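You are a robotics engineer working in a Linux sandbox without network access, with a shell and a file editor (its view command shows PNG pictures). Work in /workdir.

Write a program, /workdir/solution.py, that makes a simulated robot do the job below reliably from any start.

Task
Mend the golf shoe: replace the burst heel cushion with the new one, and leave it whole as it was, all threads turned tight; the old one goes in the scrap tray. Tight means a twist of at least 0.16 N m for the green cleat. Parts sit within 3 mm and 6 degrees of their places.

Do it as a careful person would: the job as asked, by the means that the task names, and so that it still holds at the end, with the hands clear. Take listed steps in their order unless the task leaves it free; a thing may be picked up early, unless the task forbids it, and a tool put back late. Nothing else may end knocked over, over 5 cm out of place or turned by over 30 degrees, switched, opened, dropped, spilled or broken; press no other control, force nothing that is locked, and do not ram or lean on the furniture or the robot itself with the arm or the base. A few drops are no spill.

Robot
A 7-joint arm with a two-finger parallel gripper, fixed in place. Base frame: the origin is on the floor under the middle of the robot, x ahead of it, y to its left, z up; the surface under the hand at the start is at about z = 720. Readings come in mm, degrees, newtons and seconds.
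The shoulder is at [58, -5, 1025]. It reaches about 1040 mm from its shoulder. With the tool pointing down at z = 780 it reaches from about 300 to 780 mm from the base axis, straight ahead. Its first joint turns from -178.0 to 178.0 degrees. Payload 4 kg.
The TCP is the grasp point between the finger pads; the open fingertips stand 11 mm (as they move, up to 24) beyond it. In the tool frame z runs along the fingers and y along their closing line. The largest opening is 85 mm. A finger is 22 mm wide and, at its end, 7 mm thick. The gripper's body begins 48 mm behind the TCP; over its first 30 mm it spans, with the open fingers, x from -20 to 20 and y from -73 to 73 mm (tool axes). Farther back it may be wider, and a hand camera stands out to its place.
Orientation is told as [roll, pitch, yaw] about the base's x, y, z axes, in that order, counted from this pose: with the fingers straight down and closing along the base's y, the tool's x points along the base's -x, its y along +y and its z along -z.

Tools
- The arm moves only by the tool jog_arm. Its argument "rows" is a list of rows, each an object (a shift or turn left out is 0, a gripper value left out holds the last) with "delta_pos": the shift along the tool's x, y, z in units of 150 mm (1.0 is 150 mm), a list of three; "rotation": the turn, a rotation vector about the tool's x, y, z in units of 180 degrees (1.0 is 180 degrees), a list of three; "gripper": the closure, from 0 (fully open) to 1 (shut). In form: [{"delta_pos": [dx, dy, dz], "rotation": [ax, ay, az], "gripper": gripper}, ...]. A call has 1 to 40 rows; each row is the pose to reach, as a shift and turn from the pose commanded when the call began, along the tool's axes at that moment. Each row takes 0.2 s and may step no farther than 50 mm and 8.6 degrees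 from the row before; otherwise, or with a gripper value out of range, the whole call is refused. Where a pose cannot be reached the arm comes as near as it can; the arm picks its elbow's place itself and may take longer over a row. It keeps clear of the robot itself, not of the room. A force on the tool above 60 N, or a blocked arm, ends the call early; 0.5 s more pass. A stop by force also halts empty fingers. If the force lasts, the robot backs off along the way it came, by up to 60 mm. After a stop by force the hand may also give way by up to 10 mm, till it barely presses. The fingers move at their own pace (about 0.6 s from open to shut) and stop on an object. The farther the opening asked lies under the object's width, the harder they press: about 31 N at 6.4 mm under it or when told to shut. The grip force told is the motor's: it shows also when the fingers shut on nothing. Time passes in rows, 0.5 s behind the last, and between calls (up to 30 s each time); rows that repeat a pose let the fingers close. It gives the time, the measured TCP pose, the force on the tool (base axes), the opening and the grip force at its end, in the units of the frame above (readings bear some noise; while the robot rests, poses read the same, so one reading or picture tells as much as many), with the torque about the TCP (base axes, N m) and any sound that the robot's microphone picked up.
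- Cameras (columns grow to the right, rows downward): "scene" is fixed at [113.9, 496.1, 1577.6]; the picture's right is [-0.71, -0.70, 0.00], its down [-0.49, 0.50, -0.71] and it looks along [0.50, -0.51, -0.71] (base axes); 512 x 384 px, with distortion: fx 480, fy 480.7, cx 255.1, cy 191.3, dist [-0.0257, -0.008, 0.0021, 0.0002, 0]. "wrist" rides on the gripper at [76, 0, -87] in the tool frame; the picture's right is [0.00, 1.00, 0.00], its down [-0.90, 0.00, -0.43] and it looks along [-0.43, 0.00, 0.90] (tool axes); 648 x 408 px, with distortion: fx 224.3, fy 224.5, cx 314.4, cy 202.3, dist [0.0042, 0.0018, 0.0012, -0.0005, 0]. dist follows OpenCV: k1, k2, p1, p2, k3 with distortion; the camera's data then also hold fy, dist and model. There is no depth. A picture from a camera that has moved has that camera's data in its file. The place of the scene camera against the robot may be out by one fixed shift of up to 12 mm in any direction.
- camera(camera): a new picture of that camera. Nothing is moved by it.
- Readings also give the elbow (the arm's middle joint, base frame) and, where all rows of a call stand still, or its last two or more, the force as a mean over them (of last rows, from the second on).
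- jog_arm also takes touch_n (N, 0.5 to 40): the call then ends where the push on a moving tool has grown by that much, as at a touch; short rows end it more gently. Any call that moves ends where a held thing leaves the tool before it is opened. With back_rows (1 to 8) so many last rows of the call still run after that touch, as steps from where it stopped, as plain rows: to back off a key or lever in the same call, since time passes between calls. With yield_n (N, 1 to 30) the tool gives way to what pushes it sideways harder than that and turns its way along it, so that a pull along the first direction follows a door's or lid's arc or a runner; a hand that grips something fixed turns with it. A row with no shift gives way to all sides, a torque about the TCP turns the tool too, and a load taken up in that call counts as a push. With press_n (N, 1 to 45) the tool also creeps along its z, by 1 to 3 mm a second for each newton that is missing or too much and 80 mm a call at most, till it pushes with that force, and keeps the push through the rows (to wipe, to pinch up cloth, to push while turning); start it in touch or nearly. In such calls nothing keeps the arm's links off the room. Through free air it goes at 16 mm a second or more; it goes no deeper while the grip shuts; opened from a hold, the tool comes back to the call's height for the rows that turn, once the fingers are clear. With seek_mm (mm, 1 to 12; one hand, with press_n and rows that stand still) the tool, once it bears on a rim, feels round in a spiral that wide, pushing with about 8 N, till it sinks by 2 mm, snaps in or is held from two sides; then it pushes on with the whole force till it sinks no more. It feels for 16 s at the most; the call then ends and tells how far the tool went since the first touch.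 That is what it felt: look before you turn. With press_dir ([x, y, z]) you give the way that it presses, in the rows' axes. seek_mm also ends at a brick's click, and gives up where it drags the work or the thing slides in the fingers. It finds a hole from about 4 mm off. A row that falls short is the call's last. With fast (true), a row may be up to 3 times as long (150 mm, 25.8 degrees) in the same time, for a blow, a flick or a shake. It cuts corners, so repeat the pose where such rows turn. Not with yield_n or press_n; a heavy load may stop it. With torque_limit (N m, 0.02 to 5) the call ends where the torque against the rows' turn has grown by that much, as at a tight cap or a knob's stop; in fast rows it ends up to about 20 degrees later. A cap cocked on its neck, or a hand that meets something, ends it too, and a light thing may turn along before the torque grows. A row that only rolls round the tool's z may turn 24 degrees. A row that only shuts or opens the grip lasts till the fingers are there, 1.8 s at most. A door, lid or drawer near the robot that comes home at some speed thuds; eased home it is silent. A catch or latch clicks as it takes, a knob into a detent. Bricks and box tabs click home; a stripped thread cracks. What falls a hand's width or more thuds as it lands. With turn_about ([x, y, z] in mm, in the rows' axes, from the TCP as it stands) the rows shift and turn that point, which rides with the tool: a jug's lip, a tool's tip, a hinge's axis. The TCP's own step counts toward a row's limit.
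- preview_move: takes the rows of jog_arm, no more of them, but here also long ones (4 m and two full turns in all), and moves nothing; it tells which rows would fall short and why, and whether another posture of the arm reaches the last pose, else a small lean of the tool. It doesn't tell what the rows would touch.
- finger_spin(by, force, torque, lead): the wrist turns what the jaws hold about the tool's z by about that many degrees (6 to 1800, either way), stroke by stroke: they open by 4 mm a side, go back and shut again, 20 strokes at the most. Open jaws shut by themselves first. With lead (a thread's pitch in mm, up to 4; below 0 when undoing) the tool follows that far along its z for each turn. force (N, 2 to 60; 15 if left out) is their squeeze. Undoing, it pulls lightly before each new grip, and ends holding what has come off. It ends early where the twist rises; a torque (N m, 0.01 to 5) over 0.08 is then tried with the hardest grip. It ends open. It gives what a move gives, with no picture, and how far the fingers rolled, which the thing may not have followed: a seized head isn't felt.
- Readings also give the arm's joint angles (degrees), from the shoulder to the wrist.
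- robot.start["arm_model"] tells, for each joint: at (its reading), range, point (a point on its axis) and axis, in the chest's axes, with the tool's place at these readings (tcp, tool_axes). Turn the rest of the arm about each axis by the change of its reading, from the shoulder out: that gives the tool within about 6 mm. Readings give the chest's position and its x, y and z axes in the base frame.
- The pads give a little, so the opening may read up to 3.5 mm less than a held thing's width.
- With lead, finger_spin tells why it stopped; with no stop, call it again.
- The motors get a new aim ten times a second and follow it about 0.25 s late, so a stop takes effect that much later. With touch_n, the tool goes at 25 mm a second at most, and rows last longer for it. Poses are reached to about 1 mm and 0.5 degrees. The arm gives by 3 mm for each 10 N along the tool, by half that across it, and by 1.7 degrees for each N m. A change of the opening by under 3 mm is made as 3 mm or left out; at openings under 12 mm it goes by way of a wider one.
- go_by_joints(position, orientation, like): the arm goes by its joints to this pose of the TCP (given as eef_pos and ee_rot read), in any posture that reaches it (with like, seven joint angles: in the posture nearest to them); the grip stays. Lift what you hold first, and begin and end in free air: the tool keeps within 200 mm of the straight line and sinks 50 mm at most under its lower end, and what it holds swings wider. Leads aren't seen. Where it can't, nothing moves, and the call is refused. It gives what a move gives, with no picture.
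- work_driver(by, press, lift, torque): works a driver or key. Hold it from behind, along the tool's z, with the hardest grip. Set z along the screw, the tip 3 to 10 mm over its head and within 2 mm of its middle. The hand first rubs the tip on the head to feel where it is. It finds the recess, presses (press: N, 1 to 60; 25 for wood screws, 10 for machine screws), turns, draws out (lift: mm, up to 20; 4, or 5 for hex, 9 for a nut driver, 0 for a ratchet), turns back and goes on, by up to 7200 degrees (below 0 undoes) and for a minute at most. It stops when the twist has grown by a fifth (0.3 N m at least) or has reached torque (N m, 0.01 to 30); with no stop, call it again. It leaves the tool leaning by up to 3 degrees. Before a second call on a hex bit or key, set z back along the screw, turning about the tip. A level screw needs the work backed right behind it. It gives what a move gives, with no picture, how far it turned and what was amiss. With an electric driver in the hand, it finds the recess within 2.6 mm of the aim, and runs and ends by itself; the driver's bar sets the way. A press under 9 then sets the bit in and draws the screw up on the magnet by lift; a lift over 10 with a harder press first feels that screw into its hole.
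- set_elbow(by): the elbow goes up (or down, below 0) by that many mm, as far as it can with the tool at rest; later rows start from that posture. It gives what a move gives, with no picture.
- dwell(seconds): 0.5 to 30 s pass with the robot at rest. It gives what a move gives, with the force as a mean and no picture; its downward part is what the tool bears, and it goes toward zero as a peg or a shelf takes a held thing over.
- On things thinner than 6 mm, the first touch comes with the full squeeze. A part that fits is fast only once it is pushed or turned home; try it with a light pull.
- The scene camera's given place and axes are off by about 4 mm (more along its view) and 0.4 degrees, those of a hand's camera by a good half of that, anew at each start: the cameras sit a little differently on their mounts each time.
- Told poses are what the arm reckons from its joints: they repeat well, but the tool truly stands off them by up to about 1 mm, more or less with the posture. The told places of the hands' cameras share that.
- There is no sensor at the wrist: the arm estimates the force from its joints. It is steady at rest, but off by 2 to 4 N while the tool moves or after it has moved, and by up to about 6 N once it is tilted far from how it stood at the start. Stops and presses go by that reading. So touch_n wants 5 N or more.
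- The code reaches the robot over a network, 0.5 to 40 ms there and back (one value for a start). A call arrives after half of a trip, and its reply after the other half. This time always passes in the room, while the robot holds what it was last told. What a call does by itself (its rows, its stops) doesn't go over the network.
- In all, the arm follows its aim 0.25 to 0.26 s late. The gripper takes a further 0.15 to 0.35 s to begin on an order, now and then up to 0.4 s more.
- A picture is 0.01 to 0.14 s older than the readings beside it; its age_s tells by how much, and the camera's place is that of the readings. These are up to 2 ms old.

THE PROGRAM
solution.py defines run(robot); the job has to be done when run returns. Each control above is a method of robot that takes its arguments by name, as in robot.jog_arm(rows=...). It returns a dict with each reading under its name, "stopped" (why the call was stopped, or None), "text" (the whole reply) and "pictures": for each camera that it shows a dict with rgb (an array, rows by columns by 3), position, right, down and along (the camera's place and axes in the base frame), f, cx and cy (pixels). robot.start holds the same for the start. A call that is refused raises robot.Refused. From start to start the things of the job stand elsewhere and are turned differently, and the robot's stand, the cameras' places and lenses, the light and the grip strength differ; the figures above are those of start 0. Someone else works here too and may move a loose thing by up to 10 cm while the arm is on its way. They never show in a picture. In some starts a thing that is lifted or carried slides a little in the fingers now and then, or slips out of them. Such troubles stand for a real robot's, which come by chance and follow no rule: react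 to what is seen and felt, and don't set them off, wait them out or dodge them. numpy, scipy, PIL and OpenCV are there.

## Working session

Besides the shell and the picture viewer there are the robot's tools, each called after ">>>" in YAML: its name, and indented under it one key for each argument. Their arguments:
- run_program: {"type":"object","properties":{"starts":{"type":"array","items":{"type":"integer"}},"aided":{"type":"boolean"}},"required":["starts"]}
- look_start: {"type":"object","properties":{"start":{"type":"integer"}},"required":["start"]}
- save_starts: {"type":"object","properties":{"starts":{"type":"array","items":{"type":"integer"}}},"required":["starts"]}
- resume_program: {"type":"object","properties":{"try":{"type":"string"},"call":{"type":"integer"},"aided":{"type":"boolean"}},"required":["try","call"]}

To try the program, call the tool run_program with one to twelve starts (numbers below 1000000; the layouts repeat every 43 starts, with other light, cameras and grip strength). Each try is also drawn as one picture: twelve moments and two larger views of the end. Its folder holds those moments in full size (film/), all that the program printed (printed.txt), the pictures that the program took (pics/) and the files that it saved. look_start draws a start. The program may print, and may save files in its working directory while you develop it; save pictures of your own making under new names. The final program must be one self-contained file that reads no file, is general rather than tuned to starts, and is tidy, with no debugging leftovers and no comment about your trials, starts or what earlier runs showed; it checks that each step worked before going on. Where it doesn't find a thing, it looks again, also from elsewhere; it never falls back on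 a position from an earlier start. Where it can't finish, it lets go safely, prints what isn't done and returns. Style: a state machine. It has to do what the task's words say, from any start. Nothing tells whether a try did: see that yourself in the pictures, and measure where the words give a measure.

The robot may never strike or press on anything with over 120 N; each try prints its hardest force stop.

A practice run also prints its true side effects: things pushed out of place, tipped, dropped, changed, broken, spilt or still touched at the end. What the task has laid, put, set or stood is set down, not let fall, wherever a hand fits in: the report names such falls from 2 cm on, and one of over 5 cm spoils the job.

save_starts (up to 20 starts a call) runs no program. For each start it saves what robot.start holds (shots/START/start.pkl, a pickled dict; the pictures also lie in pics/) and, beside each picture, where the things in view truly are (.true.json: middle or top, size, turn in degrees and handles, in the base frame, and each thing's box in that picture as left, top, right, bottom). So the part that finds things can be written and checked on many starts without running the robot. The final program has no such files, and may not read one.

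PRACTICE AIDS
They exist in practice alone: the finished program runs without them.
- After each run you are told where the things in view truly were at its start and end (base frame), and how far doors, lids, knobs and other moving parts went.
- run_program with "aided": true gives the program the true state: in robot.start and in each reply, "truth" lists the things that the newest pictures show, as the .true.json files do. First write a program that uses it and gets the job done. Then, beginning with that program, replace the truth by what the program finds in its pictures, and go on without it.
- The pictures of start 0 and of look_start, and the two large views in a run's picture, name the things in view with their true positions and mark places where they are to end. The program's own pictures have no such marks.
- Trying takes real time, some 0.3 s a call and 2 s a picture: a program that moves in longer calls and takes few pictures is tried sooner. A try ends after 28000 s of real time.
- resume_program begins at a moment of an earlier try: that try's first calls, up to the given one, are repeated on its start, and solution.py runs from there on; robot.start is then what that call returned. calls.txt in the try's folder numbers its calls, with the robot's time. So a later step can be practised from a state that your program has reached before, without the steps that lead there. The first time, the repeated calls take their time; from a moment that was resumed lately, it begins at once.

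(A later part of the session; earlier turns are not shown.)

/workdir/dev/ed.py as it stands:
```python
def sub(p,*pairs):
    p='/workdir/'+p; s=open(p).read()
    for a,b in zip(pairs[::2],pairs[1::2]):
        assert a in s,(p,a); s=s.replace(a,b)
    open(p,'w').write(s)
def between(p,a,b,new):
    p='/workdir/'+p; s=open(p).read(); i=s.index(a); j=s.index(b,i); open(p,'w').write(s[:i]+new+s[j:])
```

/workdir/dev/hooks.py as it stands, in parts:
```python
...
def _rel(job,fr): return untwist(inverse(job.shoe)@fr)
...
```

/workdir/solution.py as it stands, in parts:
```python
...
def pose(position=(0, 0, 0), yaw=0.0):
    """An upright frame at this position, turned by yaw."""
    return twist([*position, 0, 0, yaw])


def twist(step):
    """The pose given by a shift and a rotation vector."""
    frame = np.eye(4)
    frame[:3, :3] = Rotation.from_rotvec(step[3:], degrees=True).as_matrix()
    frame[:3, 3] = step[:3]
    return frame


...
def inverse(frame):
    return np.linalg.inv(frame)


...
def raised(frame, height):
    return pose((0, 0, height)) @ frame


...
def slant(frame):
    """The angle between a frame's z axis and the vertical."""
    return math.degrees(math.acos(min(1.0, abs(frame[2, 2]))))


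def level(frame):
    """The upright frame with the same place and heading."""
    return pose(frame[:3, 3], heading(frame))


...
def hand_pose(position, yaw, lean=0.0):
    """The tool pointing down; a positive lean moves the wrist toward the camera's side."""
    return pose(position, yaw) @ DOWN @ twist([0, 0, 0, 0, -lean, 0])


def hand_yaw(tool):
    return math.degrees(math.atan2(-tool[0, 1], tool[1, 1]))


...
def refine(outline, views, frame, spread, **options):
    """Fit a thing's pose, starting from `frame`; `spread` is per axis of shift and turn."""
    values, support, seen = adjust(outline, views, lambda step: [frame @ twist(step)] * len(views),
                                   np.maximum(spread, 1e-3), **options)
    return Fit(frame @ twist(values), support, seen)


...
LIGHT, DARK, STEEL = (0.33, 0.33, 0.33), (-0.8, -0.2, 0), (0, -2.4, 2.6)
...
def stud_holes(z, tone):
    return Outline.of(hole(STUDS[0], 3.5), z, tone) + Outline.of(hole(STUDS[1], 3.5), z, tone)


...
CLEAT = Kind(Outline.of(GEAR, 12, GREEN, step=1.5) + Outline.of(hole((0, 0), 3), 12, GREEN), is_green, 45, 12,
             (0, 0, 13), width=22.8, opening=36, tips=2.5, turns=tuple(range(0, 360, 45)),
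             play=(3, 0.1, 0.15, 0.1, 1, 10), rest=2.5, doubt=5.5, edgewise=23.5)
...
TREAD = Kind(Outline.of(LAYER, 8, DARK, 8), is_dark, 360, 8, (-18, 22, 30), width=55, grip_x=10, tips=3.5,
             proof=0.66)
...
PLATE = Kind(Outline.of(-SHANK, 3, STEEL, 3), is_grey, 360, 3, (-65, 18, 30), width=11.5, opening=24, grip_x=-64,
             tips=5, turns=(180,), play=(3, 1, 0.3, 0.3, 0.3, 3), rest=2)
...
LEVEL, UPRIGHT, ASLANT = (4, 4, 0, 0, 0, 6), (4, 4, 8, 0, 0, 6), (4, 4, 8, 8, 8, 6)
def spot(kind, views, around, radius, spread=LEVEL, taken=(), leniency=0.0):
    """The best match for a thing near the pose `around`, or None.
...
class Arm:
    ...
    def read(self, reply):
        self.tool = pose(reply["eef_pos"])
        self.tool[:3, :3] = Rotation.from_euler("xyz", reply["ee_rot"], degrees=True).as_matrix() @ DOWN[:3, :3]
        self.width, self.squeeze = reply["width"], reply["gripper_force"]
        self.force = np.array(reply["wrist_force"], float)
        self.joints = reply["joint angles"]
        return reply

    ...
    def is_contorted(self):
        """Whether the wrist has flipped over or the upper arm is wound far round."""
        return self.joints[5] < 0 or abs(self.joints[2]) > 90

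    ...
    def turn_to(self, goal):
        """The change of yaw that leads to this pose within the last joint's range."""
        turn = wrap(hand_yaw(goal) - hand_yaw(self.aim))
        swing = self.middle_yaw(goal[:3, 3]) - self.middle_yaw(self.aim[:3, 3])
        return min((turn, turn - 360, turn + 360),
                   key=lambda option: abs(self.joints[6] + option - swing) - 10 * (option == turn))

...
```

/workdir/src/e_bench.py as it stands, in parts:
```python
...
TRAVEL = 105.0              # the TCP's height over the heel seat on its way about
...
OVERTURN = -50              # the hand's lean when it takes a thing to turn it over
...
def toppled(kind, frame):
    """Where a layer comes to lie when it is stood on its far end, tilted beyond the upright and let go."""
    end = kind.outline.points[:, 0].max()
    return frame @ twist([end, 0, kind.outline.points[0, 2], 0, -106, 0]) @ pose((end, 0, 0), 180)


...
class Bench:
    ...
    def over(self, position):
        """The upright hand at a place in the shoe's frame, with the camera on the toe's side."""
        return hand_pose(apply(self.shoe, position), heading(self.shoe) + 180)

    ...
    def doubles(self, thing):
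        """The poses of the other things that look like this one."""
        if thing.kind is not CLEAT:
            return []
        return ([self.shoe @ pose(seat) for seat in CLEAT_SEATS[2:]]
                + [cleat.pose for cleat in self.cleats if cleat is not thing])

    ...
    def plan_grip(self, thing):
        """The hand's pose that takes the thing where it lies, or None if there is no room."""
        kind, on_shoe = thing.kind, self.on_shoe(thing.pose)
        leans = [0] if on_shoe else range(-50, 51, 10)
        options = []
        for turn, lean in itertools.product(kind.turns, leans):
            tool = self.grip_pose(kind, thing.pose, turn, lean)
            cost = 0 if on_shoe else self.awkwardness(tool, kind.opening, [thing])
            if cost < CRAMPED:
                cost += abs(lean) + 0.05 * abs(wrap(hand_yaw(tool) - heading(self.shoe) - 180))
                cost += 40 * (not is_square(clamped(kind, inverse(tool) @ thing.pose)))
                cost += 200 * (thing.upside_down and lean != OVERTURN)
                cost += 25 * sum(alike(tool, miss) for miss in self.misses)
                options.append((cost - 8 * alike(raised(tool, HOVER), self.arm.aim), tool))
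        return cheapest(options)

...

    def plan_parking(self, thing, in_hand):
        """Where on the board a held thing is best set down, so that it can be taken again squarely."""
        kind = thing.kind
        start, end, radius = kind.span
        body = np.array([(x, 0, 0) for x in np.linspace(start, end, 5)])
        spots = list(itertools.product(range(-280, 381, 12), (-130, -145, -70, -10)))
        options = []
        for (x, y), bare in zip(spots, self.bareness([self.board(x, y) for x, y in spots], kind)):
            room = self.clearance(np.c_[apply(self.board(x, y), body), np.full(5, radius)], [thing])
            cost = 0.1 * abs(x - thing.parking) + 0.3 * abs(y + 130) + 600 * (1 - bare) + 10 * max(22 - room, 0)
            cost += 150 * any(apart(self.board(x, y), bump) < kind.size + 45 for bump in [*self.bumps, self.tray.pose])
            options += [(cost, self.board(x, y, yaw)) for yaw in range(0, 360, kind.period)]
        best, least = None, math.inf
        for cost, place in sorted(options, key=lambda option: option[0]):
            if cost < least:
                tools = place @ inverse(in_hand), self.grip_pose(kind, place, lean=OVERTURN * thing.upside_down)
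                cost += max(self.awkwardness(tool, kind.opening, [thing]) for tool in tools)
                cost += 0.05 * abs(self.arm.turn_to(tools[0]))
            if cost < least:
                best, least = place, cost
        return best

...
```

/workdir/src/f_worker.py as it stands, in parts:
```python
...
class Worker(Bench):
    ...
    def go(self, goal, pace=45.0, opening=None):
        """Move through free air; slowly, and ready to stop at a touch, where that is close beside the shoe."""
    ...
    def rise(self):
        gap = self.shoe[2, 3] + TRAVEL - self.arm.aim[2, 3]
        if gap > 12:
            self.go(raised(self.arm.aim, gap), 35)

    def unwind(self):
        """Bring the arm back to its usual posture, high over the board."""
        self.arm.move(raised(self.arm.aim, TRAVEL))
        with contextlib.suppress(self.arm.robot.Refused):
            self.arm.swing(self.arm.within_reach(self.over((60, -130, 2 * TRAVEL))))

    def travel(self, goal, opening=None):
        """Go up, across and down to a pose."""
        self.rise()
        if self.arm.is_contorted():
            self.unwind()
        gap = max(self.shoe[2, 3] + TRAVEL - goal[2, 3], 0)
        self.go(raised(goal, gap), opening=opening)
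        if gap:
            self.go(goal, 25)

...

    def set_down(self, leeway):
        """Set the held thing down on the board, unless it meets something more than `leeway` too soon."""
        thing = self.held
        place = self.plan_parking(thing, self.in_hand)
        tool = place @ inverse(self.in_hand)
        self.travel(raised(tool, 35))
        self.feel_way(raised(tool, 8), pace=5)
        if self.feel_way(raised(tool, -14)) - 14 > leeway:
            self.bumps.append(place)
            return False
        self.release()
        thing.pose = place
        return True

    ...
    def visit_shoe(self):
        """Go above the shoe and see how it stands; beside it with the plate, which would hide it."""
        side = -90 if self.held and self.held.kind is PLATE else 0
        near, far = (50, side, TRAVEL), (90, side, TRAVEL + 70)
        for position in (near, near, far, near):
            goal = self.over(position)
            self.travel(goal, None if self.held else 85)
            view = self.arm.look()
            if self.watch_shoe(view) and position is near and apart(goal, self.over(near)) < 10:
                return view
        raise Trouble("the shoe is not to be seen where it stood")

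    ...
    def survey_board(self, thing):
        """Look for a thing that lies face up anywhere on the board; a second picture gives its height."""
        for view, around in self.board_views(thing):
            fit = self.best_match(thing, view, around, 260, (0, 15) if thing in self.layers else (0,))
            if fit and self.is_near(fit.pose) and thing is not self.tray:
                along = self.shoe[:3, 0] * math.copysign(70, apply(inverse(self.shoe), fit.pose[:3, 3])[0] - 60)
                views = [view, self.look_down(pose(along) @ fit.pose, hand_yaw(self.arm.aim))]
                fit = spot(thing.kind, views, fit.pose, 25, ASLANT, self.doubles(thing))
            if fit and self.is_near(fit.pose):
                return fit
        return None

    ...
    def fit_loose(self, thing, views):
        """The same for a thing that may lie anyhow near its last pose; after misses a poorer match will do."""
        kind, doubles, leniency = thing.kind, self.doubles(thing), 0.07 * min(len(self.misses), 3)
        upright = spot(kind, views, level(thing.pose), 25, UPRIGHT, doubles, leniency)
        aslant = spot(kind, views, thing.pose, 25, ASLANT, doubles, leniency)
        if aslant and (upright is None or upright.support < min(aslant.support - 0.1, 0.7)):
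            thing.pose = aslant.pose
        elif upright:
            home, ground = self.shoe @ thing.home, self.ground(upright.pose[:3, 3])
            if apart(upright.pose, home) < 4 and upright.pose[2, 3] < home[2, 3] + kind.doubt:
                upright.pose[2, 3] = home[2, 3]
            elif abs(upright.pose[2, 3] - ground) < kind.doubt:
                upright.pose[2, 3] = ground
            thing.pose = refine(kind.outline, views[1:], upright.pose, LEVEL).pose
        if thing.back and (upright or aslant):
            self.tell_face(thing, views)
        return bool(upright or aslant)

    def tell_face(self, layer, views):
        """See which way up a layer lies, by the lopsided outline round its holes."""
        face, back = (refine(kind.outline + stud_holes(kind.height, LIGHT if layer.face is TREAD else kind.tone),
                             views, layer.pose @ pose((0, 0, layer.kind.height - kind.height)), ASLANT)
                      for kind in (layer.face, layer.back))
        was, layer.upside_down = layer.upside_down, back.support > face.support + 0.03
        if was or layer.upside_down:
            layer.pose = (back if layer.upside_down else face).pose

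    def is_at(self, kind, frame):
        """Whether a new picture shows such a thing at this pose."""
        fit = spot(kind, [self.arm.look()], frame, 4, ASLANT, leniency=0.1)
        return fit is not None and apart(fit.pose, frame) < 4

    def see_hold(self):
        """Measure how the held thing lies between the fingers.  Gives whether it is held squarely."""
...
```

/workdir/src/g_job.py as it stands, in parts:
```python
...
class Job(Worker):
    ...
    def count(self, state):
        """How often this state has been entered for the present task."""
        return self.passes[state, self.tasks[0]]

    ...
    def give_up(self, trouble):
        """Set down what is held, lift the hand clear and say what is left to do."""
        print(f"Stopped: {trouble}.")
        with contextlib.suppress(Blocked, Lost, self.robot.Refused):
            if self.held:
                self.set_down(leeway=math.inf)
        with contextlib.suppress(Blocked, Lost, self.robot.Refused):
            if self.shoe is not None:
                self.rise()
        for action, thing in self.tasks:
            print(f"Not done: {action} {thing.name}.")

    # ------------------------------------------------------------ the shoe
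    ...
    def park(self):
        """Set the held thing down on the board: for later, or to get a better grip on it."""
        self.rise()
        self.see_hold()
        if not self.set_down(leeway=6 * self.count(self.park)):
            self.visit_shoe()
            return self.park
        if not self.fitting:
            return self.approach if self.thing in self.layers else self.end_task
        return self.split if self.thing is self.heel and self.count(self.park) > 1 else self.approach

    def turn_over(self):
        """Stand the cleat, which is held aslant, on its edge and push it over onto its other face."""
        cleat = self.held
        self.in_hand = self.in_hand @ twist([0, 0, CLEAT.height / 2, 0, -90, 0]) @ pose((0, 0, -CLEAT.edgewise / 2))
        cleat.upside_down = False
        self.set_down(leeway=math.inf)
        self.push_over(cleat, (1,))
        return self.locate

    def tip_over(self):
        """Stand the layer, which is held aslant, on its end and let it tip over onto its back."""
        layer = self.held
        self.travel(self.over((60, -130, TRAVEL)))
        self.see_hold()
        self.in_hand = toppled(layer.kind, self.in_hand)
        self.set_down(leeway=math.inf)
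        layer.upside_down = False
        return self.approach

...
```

```bash
cd /workdir; cp -r src bak/src_027; cat dev/hooks.py; cat dev/build.py; cat dev/mkdrop.py; cat dev/ed.py; cat dev/lg.sh; ls runs | tail -40
```

```text
# ======== development hooks ========
import pickle as _pk, base64 as _b64, time as _tm, zlib as _zl
np.set_printoptions(precision=2,suppress=True,linewidth=220)
_T0=_tm.time()
class _Spy:
    def __init__(s,r): s.r=r; s.start=r.start; s.Refused=r.Refused; s.n=_CALL; s.truth=r.start.get('truth'); s.log=open('log.txt','w'); s.clock=0
    def say(s,*a):
        print(*a,file=s.log); s.log.flush()
    def __getattr__(s,name):
        def call(**kw):
            s.n+=1
            try: rep=getattr(s.r,name)(**kw)
            except s.r.Refused as e:
                s.say(s.n,name,'REFUSED',e,str(kw)[:300]); raise
            if rep.get('truth'): s.truth=rep['truth']
            if 'eef_pos' in rep:
                s.clock=rep['clock']
                o={k:v for k,v in kw.items() if k not in('rows','like','position','orientation')}
                extra=[l for l in rep['text'].split('\n') if not l.startswith(('clock','eef_pos','ee_rot','wrist_force','ft_torque','width','gripper_force','joint','elbow','chest','mean force','stopped')) and l.strip()]
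                st=str(rep['stopped'] or '').replace('the force on the tool changed by as much as was asked; the commanded pose now lies on the row\'s line, as far along as the tool got','TOUCH')
                s.say(s.n,f"{rep['clock']:.0f}s",name[:3],len(kw.get('rows',[])),o or '',np.array(rep['eef_pos']),np.array(rep['ee_rot']),'F',np.array(rep['wrist_force']),'w',rep['width'],rep['gripper_force'],'q37',round(rep['joint angles'][2]),round(rep['joint angles'][6]),st,*extra)
            return rep
        return call
_META={}
def _look(self,_f=Arm.look):
    v=_f(self); _META[self.robot.n]=dict(tool=v.tool,camera=v.camera,width=v.width,truth=self.robot.truth,shoe=getattr(_JOB,'shoe',None),in_hand=_JOB.in_hand); _pk.dump(_META,open('meta.pkl','wb')); self.robot.say(self.robot.n,'picture'); return v
Arm.look=_look
def _rel(job,fr): return untwist(inverse(job.shoe)@fr)
def _wrapfn(name,fmt):
    f=globals()[name]
    def g(*a,**k):
        r=f(*a,**k); t=fmt(r,*a,**k)
        if t: _JOB.robot.say('     ',name,t)
        return r
    globals()[name]=g
_wrapfn('spot',lambda r,kind,view,around,radius,spread=LEVEL,taken=(),leniency=0: None if radius==14 or radius in(110,3) and r is None or radius==3 and kind is CLEAT else f"r{radius} n{len(view)} {'LUA'[(LEVEL,UPRIGHT,ASLANT).index(spread)]} "+('None' if r is None else f"{_rel(_JOB,r.pose)} sup {r.support:.2f} seen {r.seen:.2f}"))
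_wrapfn('bundle',lambda r,v,s,*a: f"{[len(x) for x in s]} {untwist(r[0])} shoe {r[1][:3,3]} {heading(r[1]):.2f} miss {r[2]:.2f}")
def _wrapm(name,fmt):
    f=getattr(Job,name)
    def g(self,*a,**k):
        r=f(self,*a,**k); self.robot.say('     ',name,fmt(self,r)); return r
    setattr(Job,name,g)
_wrapm('watch_shoe',lambda j,r:f"{r} {j.shoe[:3,3]} {heading(j.shoe):.2f}")
_wrapm('see_hold',lambda j,r:f"{r} {untwist(DOWN@j.in_hand@pose(yaw=180))}")
_wrapm('tell_face',lambda j,r:f'{j.thing.upside_down} {_rel(j,j.thing.pose)}')
_wrapm('feel_top',lambda j,r:f'{r:.2f}')
_STATES=[n for n in 'find_shoe measure_shoe begin_task end_task unscrew locate recover approach grasp park scrap check_scrap insert check_seat screw_on tighten inspect split drag lift back_off deliver topple turn_over locate_heel locate_tray postpone tip_over'.split() if hasattr(Job,n)]
_SEQ=[]
def _dump(job,name):
    return dict(state=name,call=job.robot.n,mount=job.arm.mount,aim=job.arm.aim,shoe=job.shoe,landmarks=job.landmarks and job.landmarks.fields(),in_hand=job.in_hand,ntasks=len(job.tasks),tasks=[(a,job.things.index(t)) for a,t in job.tasks],poses=[t.pose for t in job.things],held=job.held is not None,ud=[t.upside_down for t in job.things])
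_CK={}
def _state(name):
    f=getattr(Job,name)
    def g(self):
        what=self.thing.name if self.tasks else ''
        self.robot.say(f"== {name} {what} (call {self.robot.n}, real {_tm.time()-_T0:.0f})")
        if name not in('locate_heel','locate_tray','grasp','end_task','begin_task','lift','deliver','check_seat','measure_shoe'): _SEQ.append(name[:3] if name in('approach','park','insert','unscrew','locate','screw_on') else name)
        if name=='end_task': _SEQ.append('|')
        _CK[self.robot.n,name]=_dump(self,name); _pk.dump(_CK,open('ck.pkl','wb'))
        if name in('inspect','locate','split','drag','topple','tip_over') and self.robot.truth:
            for t in self.robot.truth:
                if 'centre' in t and self.shoe is not None and t['name'] not in('leaflet','golf shoe board'): self.robot.say('        T',t['name'],apply(inverse(self.shoe),t['centre']).round(1),t['yaw'],t['tilt'])
        if _tm.time()-_T0>5000: _SEQ.append('TIMEOUT'); return None
        if _STOP and eval(_STOP,dict(name=name,n=len(self.tasks))): return None
        return f(self)
    g.__name__=name; setattr(Job,name,g)
for _n in _STATES: _state(_n)
def run(robot):
    global _JOB
    spy=_Spy(robot)
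    if _RESUME:
        d=_pk.loads(_zl.decompress(_b64.b64decode(_RESUME))); st=dict(robot.dwell(seconds=0.5)); spy.n+=1
        st['pictures']=robot.camera(camera='wrist')['pictures']; spy.n+=1; st['arm_model']=d['arm_model']; spy.start=st
        _JOB=job=Job(spy); job.arm.mount=d['mount']; job.arm.aim=d['aim']; job.shoe=d['shoe']; job.landmarks=Outline(*d['landmarks']); job.in_hand=d['in_hand']
        job.tasks=[Task(a,job.things[i]) for a,i in d['tasks']]; job.held=job.thing if d['held'] else None
        for c,p in zip(job.things,d['poses']): c.pose=p
        for c,p in zip(job.things,d.get('ud',[])): c.upside_down=p
        job.board_view=job.arm.look(); job.find_shoe=getattr(job,d['state'])
    else: _JOB=job=Job(spy)
    if _EXTRA: exec(_EXTRA,globals())
    try: job.run()
    except Exception:
        import traceback; spy.say(traceback.format_exc()); print(traceback.format_exc()[-600:])
    print(' '.join(_SEQ),f'real {_tm.time()-_T0:.0f}')
"""build.py [final] | [stop=EXPR] [resume=RUN:CALL[:STATE]] [extra=FILE]"""
import sys,glob,pickle,base64,zlib
src=''.join(open(f).read() for f in sorted(glob.glob('/workdir/src/[a-z]_*.py')))
a=dict(x.split('=',1) if '=' in x else (x,'') for x in sys.argv[1:])
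if 'final' not in a:
    res=''; call=0
    if 'resume' in a:
        run,call,*st=a['resume'].split(':'); call=int(call); ck=pickle.load(open(f'/workdir/runs/{run}/ck.pkl','rb'))
        d=[v for k,v in ck.items() if k[0]==call][-1] if not st or (call,st[0]) not in ck else ck[call,st[0]]
        if st: d['state']=st[0]
        d['arm_model']=pickle.load(open('/workdir/shots/0/start.pkl','rb'))['arm_model']; res=base64.b64encode(zlib.compress(pickle.dumps(d))).decode(); print('resume at',d['state'],d['ntasks'])
    src+=f"\n_CALL={call}\n_RESUME={res!r}\n_STOP={a.get('stop','')!r}\n_EXTRA={(open(a['extra']).read() if 'extra' in a else '')!r}\n"+open('/workdir/dev/hooks.py').read()
open('/workdir/solution.py','w').write(src); compile(src,'s','exec'); print(len(src.split('\n')),'lines')
"""mkdrop.py 'START:action/thing/where,...' ... -> dev/drop.py (staged drops, practice only)"""
import sys,glob,json
T={}
for a in sys.argv[1:]:
    s,plan=a.split(':')
    for f in glob.glob(f'/workdir/shots/{int(s)%43}/**/*.true.json',recursive=True):
        j=json.load(open(f)); j=j if isinstance(j,list) else j.get('things',j)
        for t in j:
            if t['name']=='new cushion' and 'centre' in t: T[tuple(t['centre'][:2])]=[p.split('/') for p in plan.split(',') if p]
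open('/workdir/dev/drop.py','w').write(f'_T={T!r}\n'+'''
_c=[t['centre'] for t in _JOB.robot.truth if t['name']=='new cushion' and 'centre' in t]
_PLAN=min(_T.items(),key=lambda kv:np.hypot(kv[0][0]-_c[0][0],kv[0][1]-_c[0][1]))[1] if _c else []
def _follow(self,poses,opening=None,_f=Arm.follow,**o):
    j=_JOB
    for p in _PLAN:
        if j.held and p[0] in j.tasks[0].action and p[1] in j.held.name and not o:
            for k,fr in enumerate(poses):
                x,y,z=apply(inverse(j.shoe),fr[:3,3]); w=p[2]; val=float(w[1:]); x0,y0,z0=apply(inverse(j.shoe),(poses[k-1] if k else self.aim)[:3,3])
                a,b={'y':(y0,y),'z':(z0,z),'x':(x0,x)}[w[0]]
                if (a-val)*(b-val)<0:
                    _PLAN.remove(p); mid=fr.copy(); mid[:3,3]+=(( poses[k-1] if k else self.aim)[:3,3]-fr[:3,3])*(b-val)/(b-a)
                    _f(self,poses[:k]+[mid]); j.robot.say('STAGED DROP',p,apply(inverse(j.shoe),mid[:3,3])); _SEQ.append('DROP')
                    return _f(self,[mid]+poses[k:],min(85,j.held.kind.opening+10))
    return _f(self,poses,opening,**o)
Arm.follow=_follow
''')
print(len(T))
def sub(p,*pairs):
    p='/workdir/'+p; s=open(p).read()
    for a,b in zip(pairs[::2],pairs[1::2]):
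        assert a in s,(p,a); s=s.replace(a,b)
    open(p,'w').write(s)
def between(p,a,b,new):
    p='/workdir/'+p; s=open(p).read(); i=s.index(a); j=s.index(b,i); open(p,'w').write(s[:i]+new+s[j:])
#!/bin/bash
# lg.sh run from to : compact log
awk -v a=$2 -v b=$3 '{ if ($1 ~ /^[0-9]+$/) n=$1; if (n>=a && n<=b) print }' /workdir/runs/$1/log.txt | grep -v -E "^ +T (golf shoe|scrap tray|green cleat \[1[15])" | sed -e 's/  */ /g; s/\[ /[/g; s/ \]/]/g; s/q37 -\?[0-9]* //; s/stopped in row/row/' | cut -c1-${4:-330}
024_start3
024_start31
024_start5
024_start7
025_start1
025_start12
025_start14
025_start16
025_start17
025_start2
025_start20
025_start26
025_start28
025_start31
025_start4
025_start5
026_start430
026_start432
026_start433
026_start434
026_start435
026_start437
026_start444
026_start447
026_start454
026_start458
026_start463
026_start466
027_start1
027_start10
027_start12
027_start13
027_start16
027_start20
027_start22
027_start26
027_start28
027_start430
027_start5
027_start8
```

```bash
cd /workdir; ls -lt dev | head -12; for f in dev/x3.py dev/x2.py; do echo "== $f"; cat $f; done; cat dev/offline.py
```

```text
total 176
-rw-r--r-- 1 agent agent 1565 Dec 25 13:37 drop.py
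-rw-r--r-- 1 agent agent  786 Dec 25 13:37 offline.py
-rw-r--r-- 1 agent agent 5872 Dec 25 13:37 hooks.py
-rw-r--r-- 1 agent agent  638 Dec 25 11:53 w7.py
-rw-r--r-- 1 agent agent  639 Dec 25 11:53 w6.py
-rw-r--r-- 1 agent agent  596 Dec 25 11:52 w5.py
-rw-r--r-- 1 agent agent 1641 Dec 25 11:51 w4.py
-rw-r--r-- 1 agent agent  565 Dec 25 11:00 w3.py
-rw-r--r-- 1 agent agent  640 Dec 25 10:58 w2.py
-rw-r--r-- 1 agent agent  433 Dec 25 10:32 w1.py
-rw-r--r-- 1 agent agent 1605 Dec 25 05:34 mkdrop.py
== dev/x3.py
def _exp():
    job=_JOB; arm=job.arm; data=[]
    def yaw():
        job.robot.truth=job.robot.r.camera(camera='scene').get('truth') if 0 else job.robot.truth
        arm.look(); c=apply(job.shoe,[157,-2,21]); t=min([t for t in job.robot.truth if t['name']=='green cleat'],key=lambda t:np.linalg.norm(np.array(t['centre'])-c)); return t['yaw']
    grip=job.over((157.1,-1.8,14.4+CLEAT.tips+fingertip(CLEAT.width)))
    job.travel(raised(grip,25),opening=36); job.feel_down(grip,pace=5); arm.settle(grip)
    arm.grip(0)
    for steps in ([-1.5]*10+[-3]*8,[3]*22,[-3]*22,[3]*22):
        for d in steps:
            row={'rotation':[0,0,d/180]}
            r=arm.read(job.robot.jog_arm(rows=[row,row]))
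            data.append((d,r['ee_rot'][2],r['ft_torque'][2],r['width'],yaw()))
    _pk.dump(data,open('tq.pkl','wb'))
_JOB.begin_task=_exp
== dev/x2.py
def _exp():
    job=_JOB; arm=job.arm
    def yaw():
        arm.look(); c=apply(job.shoe,[31,0,31]); t=min([t for t in job.robot.truth if t['name']=='green cleat'],key=lambda t:np.linalg.norm(np.array(t['centre'])-c)); return t['yaw']
    def short(r): return str(r['stopped'])[:70]+' '+' '.join(l for l in r['text'].split('\n') if l.startswith(('fingers','strokes','sound')))
    grip=job.over((31,0,25+CLEAT.tips+fingertip(CLEAT.width)))
    job.go(raised(grip,25),opening=36); job.feel_down(grip,pace=5); arm.settle(grip)
    print('start',yaw(),arm.squeeze)
    for T in (0.16,0.22,0.22,0.3,0.3,0.45,1.0):
        r=arm.spin(by=-70,lead=-1.25,torque=0.6); a=yaw()
        r2=arm.spin(by=300,lead=1.25,torque=T); print(T,'loose',a,'tight',yaw(),short(r2),'|',short(r))
        job.go(grip); arm.settle(grip)
_JOB.begin_task=_exp
exec(open('/workdir/dev/V.py').read())
class FakeRobot:
    def __init__(s,n): s.start=pickle.load(open(f'/workdir/shots/{n}/start.pkl','rb'))
def job_at(run,call=None):
    ck=pickle.load(open(f'/workdir/runs/{run}/ck.pkl','rb'))
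    d=list(ck.values())[-1] if call is None else [v for k,v in ck.items() if k[0]<=call][-1]
    j=Job(FakeRobot(int(run.split('start')[1].split('_')[0])%43)); j.shoe=d['shoe']; j.arm.aim=j.arm.tool=d['aim']; j.arm.mount=d['mount']
    for t,p in zip(j.things,d['poses']): t.pose=p
    for t,p in zip(j.things,d.get('ud',[])): t.upside_down=p
    j.tasks=[Task(a,j.things[i]) for a,i in d['tasks']]; j.in_hand=d['in_hand']
    return j
def show(j,t): 
    if t is None: return None
    r=inverse(j.shoe)@t; return f"{r[:3,3].round()} z{r[:3,2].round(2)}"
```

```bash
cd /workdir; ls -lt /tmp/*.py | head -6; for f in $(ls -t /tmp/*.py | head -2); do echo "== $f"; cat $f; done; cat dev/V.py
```

```text
-rw-r--r-- 1 agent agent  632 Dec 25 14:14 /tmp/r.py
-rw-r--r-- 1 agent agent 1681 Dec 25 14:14 /tmp/t.py
-rw-r--r-- 1 agent agent  685 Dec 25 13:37 /tmp/e.py
-rw-r--r-- 1 agent agent 1305 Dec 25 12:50 /tmp/u.py
-rw-r--r-- 1 agent agent 1189 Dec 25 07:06 /tmp/s.py
-rw-r--r-- 1 agent agent 1682 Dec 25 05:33 /tmp/s5.py
== /tmp/r.py
import pickle,collections
res=pickle.load(open('/tmp/res.pkl','rb')); C=collections.defaultdict(collections.Counter)
for run,st,name,cs,tilt,s0,o in res:
    ud=tilt>90; t=min(tilt,180-tilt); f,b=max(o[0]),max(o[1]); d=b[0]>f[0]+0.03; best=b if d else f
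    d1=o[1][0][0]>o[0][0][0]+0.03
    c=C[st,name]; c['n']+=1; c['face_multi']+=d!=ud; c['face_single']+=d1!=ud; c['tilt_multi']+=abs(best[1]-t)>6; c['tilt_old']+=abs(s0-t)>6
    if d!=ud or abs(best[1]-t)>6: print(run,st[:3],name,cs[1],'true',tilt,f'old {s0:.0f}',' | '.join(' '.join(f'{a:.2f}@{s:.0f}' for a,s in x) for x in o))
for k,c in sorted(C.items()): print(k,dict(c))
== /tmp/t.py
exec(open('/workdir/dev/offline.py').read())
import re,time
j=Job(FakeRobot(0)); LY={'heel wedge':j.layers[0],'shank plate':j.layers[1],'heel tread':j.layers[2]}
data=[]
for f in sorted(glob.glob('runs/027*/log.txt'))+sorted(glob.glob('runs/02[45]*/log.txt')):
    run=f.split('/')[1]; L=open(f).read().split('\n'); st=''; seen={}
    for i,l in enumerate(L):
        if l.startswith('=='): st=l
        m=re.match(r'== (approach|locate) the (heel tread|heel wedge|shank plate)',st)
        if m and 'spot r25 n2 A [' in l:
            p=[float(x) for x in re.search(r'\[(.*?)\]',l).group(1).split()]
            cs=[int(x.split()[0]) for x in L[max(0,i-9):i] if x.endswith('picture')][-2:]
            if len(cs)<2: continue
            t=[t for t in rv(run,cs[1]).truth or [] if m.group(2) in t['name'] and 'tilt' in t]
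            if not t: continue
            key=(m.group(1),m.group(2),round(t[0]['tilt']/6))
            if seen.setdefault(key,0)<1: seen[key]+=1; data.append((run,m.group(1),m.group(2),cs,p,t[0]['tilt']))
pickle.dump(data,open('/tmp/layers.pkl','wb')); print(len(data))
res=[]
for run,st,name,cs,p,tilt in data:
    vs=[rv(run,c) for c in cs]; fr=vs[-1].shoe@twist(p); layer=LY[name]; out=[]
    for kind in (layer.face,layer.back):
        o=kind.outline+stud_holes(kind.height,LIGHT if layer.face is TREAD else kind.tone)
        mid=pose((0,0,kind.height/2))
        starts=[fr]+[level(fr)@mid@twist([0,0,0,r,0,0])@inverse(mid) for r in (-22,22)]
        out.append([refine(o,vs,s,ASLANT) for s in starts])
    res.append((run,st,name,cs,tilt,slant(fr),[[(f.support,slant(f.pose)) for f in fs] for fs in out]))
pickle.dump(res,open('/tmp/res.pkl','wb'))
import pickle,sys,glob
for _f in sorted(glob.glob('/workdir/src/[a-z]_*.py')):
    exec(compile(open(_f).read(),_f,'exec'))
np.set_printoptions(precision=2,suppress=True,linewidth=200)
NOM=np.eye(4); NOM[:3,:3]=Rotation.from_matrix([[0,-.9025,-.4307],[1,0,0],[0,-.4307,.9025]]).as_matrix(); NOM[:3,3]=[75.8,0,-87.5]
def lv(f,mount=NOM,width=None):
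    p=pickle.load(open(f,'rb')); T=np.eye(4); T[:3,:3]=p['R']; T[:3,3]=p['p']
    v=View(p,T@mount,T,width if width is not None else p.get('width') or 85); v.raw=p['rgb']; v.truth=p.get('truth'); v.name=f
    return v
def draw(v,items,sc=3,crop=None,mask=False):
    im=cv2.resize(v.raw,None,fx=sc,fy=sc,interpolation=cv2.INTER_CUBIC)
    if mask:
        u,w=np.meshgrid(np.arange(0,648,3),np.arange(0,408,3)); px=np.c_[u.ravel(),w.ravel()]
        s=v.sees(v.on_level(px,v.tool[2,3]-100))
        for q in px[~s]: cv2.circle(im,(int((q[0]+.5)*sc),int((q[1]+.5)*sc)),1,(255,0,255),-1)
    for o,fr in items:
        pts,ac,px,c=find_edges(v,o,fr,1.5)
        for q,e,k in zip(v.pixels(apply(fr,pts)),px,c):
            cv2.circle(im,tuple(int(t) for t in (q+.5)*sc),1,(255,0,0) if k<=5 or np.linalg.norm(q-e)>.8 else (0,255,255),-1)
    if crop: im=im[int(crop[1]*sc):int(crop[3]*sc),int(crop[0]*sc):int(crop[2]*sc)]
    im=np.ascontiguousarray(im); cv2.putText(im,'/'.join(v.name.split('/')[-2:]),(4,14),0,.5,(255,0,0))
    return im
def sheet(ims,cols,out='/tmp/a.png'):
    h=max(i.shape[0] for i in ims); w=max(i.shape[1] for i in ims)
    ims=[cv2.copyMakeBorder(i,0,h-i.shape[0],0,w-i.shape[1],0) for i in ims]
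    while len(ims)%cols: ims.append(np.zeros_like(ims[0]))
    cv2.imwrite(out,np.vstack([np.hstack(ims[i:i+cols]) for i in range(0,len(ims),cols)])[:,:,::-1])
import json,os
_M={}
def rv(run,call):
    if run not in _M: _M[run]=pickle.load(open(f'/workdir/runs/{run}/meta.pkl','rb'))
    m=_M[run][call]; fs=[f for f in sorted(glob.glob(f'/workdir/runs/{run}/pics/*_wrist.png')) if '/000_' not in f]; ks=sorted(_M[run]); base=fs[len(fs)-len(ks)+ks.index(call)][:-4]
    p=json.load(open(base+'.json')); p['rgb']=cv2.imread(base+'.png')[:,:,::-1].copy()
    v=View(p,m['camera'],m['tool'],m['width']); v.raw=p['rgb']; v.name=f'{run}/{call}'; v.meta=m; v.shoe=m['shoe']; v.truth=m['truth']
    return v
def calls(run):
    if run not in _M: _M[run]=pickle.load(open(f'/workdir/runs/{run}/meta.pkl','rb'))
    return sorted(_M[run])
def rel(v,fr): return untwist(inverse(v.shoe)@fr)
```

```bash
cd /workdir; cat > /tmp/e.py <<'EOF'
exec(open('/workdir/dev/ed.py').read())
sub('src/f_worker.py',
'''        """Go up, across and down to a pose."""
        self.rise()
        if self.arm.is_contorted():
            self.unwind()
        gap = max(self.shoe[2, 3] + TRAVEL - goal[2, 3], 0)
        self.go(raised(goal, gap), opening=opening)
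''',
'''        """Go up, across and down to a pose.  A hand that leans steeply is set upright to turn round."""
        self.rise()
        if self.arm.is_contorted():
            self.unwind()
        gap = max(self.shoe[2, 3] + TRAVEL - goal[2, 3], 0)
        if abs(self.arm.turn_to(goal)) > 60 and max(slant(self.arm.aim), slant(goal)) > 45:
            for frame in (self.arm.aim, raised(goal, gap)):
                self.go(hand_pose(frame[:3, 3] + [0, 0, 45], hand_yaw(frame)))
        self.go(raised(goal, gap), opening=opening)
''',
'''    def set_down(self, leeway):
        """Set the held thing down on the board, unless it meets something more than `leeway` too soon."""
        thing = self.held
        place = self.plan_parking(thing, self.in_hand)
        tool = place @ inverse(self.in_hand)
''',
'''    def set_down(self, landing, leeway=math.inf):
        """Set the held thing down on the board, unless it meets something more than `leeway` too soon.

        `landing` is the pose in which it is to lie, in the tool's frame.
        """
        thing = self.held
        place = self.plan_parking(thing, landing)
        tool = place @ inverse(landing)
''',
"self.held and self.held.kind is PLATE","self.held and self.held.face is PLATE",
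'''        """Look for a thing that lies face up anywhere on the board; a second picture gives its height."""
''','''        """Look for a thing that lies flat anywhere on the board; a second picture gives its height."""
''',
'''                fit = spot(thing.kind, views, fit.pose, 25, ASLANT, self.doubles(thing))
''','''                fit = spot(thing.kind, views, fit.pose, 25, ASLANT, self.doubles(thing))
                if fit and thing.back:
                    fit = fit._replace(pose=self.tell_face(thing, fit.pose, views))
''',
'''            self.tell_face(thing, views)
''','''            thing.pose = self.tell_face(thing, thing.pose, views)
''')
between('src/f_worker.py','    def tell_face','    def is_at','''    def tell_face(self, layer, frame, views):
        """See which way up a layer lies at about this pose, by the lopsided outline round its holes.

        Gives its pose, which is measured anew where it lies tilted or upside down.
        """
        half = layer.kind.height / 2
        middle = frame @ pose((0, 0, half))
        starts = [middle] + [level(middle) @ twist([0, 0, 0, roll, 0, 0]) for roll in (-22, 22)]
        fits = []
        for kind in (layer.face, layer.back):
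            outline = kind.outline + stud_holes(kind.height, LIGHT if layer.face is TREAD else kind.tone)
            fits.append(max((refine(outline, views, start @ pose((0, 0, half - kind.height)), ASLANT)
                             for start in starts), key=lambda fit: fit.support))
        was, layer.upside_down = layer.upside_down, fits[1].support > fits[0].support + 0.03
        best = fits[layer.upside_down].pose
        return best if was or layer.upside_down or slant(best) > 8 else frame

''')
sub('src/e_bench.py',
"                cost += 200 * (thing.upside_down and lean != OVERTURN)\n",
"                cost += 200 * (thing.upside_down and slant(thing.pose) < 12 and lean != OVERTURN)\n",
'''    def plan_parking(self, thing, in_hand):
''','''    def plan_parking(self, thing, landing):
''',
"tools = place @ inverse(in_hand), self.grip_pose","tools = place @ inverse(landing), self.grip_pose")
sub('src/g_job.py',
"self.set_down(leeway=math.inf)\n        with","self.set_down(self.in_hand)\n        with",
"self.set_down(leeway=6 * self.count(self.park))","self.set_down(self.in_hand, leeway=6 * self.count(self.park))",
'''        self.in_hand = self.in_hand @ twist([0, 0, CLEAT.height / 2, 0, -90, 0]) @ pose((0, 0, -CLEAT.edgewise / 2))
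        cleat.upside_down = False
        self.set_down(leeway=math.inf)
''','''        cleat.upside_down = False
        self.set_down(self.in_hand @ twist([0, 0, CLEAT.height / 2, 0, -90, 0]) @ pose((0, 0, -CLEAT.edgewise / 2)))
''',
'''        self.travel(self.over((60, -130, TRAVEL)))
        self.see_hold()
        self.in_hand = toppled(layer.kind, self.in_hand)
        self.set_down(leeway=math.inf)
''','''        self.rise()
        self.see_hold()
        self.set_down(toppled(layer.kind, self.in_hand))
''')
sub('dev/hooks.py',"f'{j.thing.upside_down} {_rel(j,j.thing.pose)}'","f'{j.thing.upside_down} {_rel(j,r)}'")
EOF
python3 /tmp/e.py; grep -n "set_down" src/*.py; python3 dev/build.py final; awk 'length>120' solution.py; python3 /tmp/u.py
```

```text
src/f_worker.py:78:    def set_down(self, landing, leeway=math.inf):
src/g_job.py:58:                self.set_down(self.in_hand)
src/g_job.py:303:        if not self.set_down(self.in_hand, leeway=6 * self.count(self.park)):
src/g_job.py:314:        self.set_down(self.in_hand @ twist([0, 0, CLEAT.height / 2, 0, -90, 0]) @ pose((0, 0, -CLEAT.edgewise / 2)))
src/g_job.py:323:        self.set_down(toppled(layer.kind, self.in_hand))
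1658 lines
unused arg is_red b
```

```bash
cd /workdir; ls shots | tr '\n' ' '; python3 dev/mkdrop.py 1:set/three/y-35 5:set/three/y-40 8:set/three/y-30 13:fit/three/y-55 20:set/three/y-58 28:fit/three/y-50 10:fit/three/y-32 22:set/three/y-26 3:unscrew/front/y-48 17:fit/front/y-45 31:unscrew/rear/y-45 14:set/three/y-45; python3 dev/build.py extra=dev/drop.py
```

```text
0 1 10 11 12 13 14 15 16 17 18 19 2 20 21 22 23 24 25 26 27 28 29 3 30 31 32 33 34 35 36 37 38 39 4 5 6 7 8 9 12
1749 lines
```

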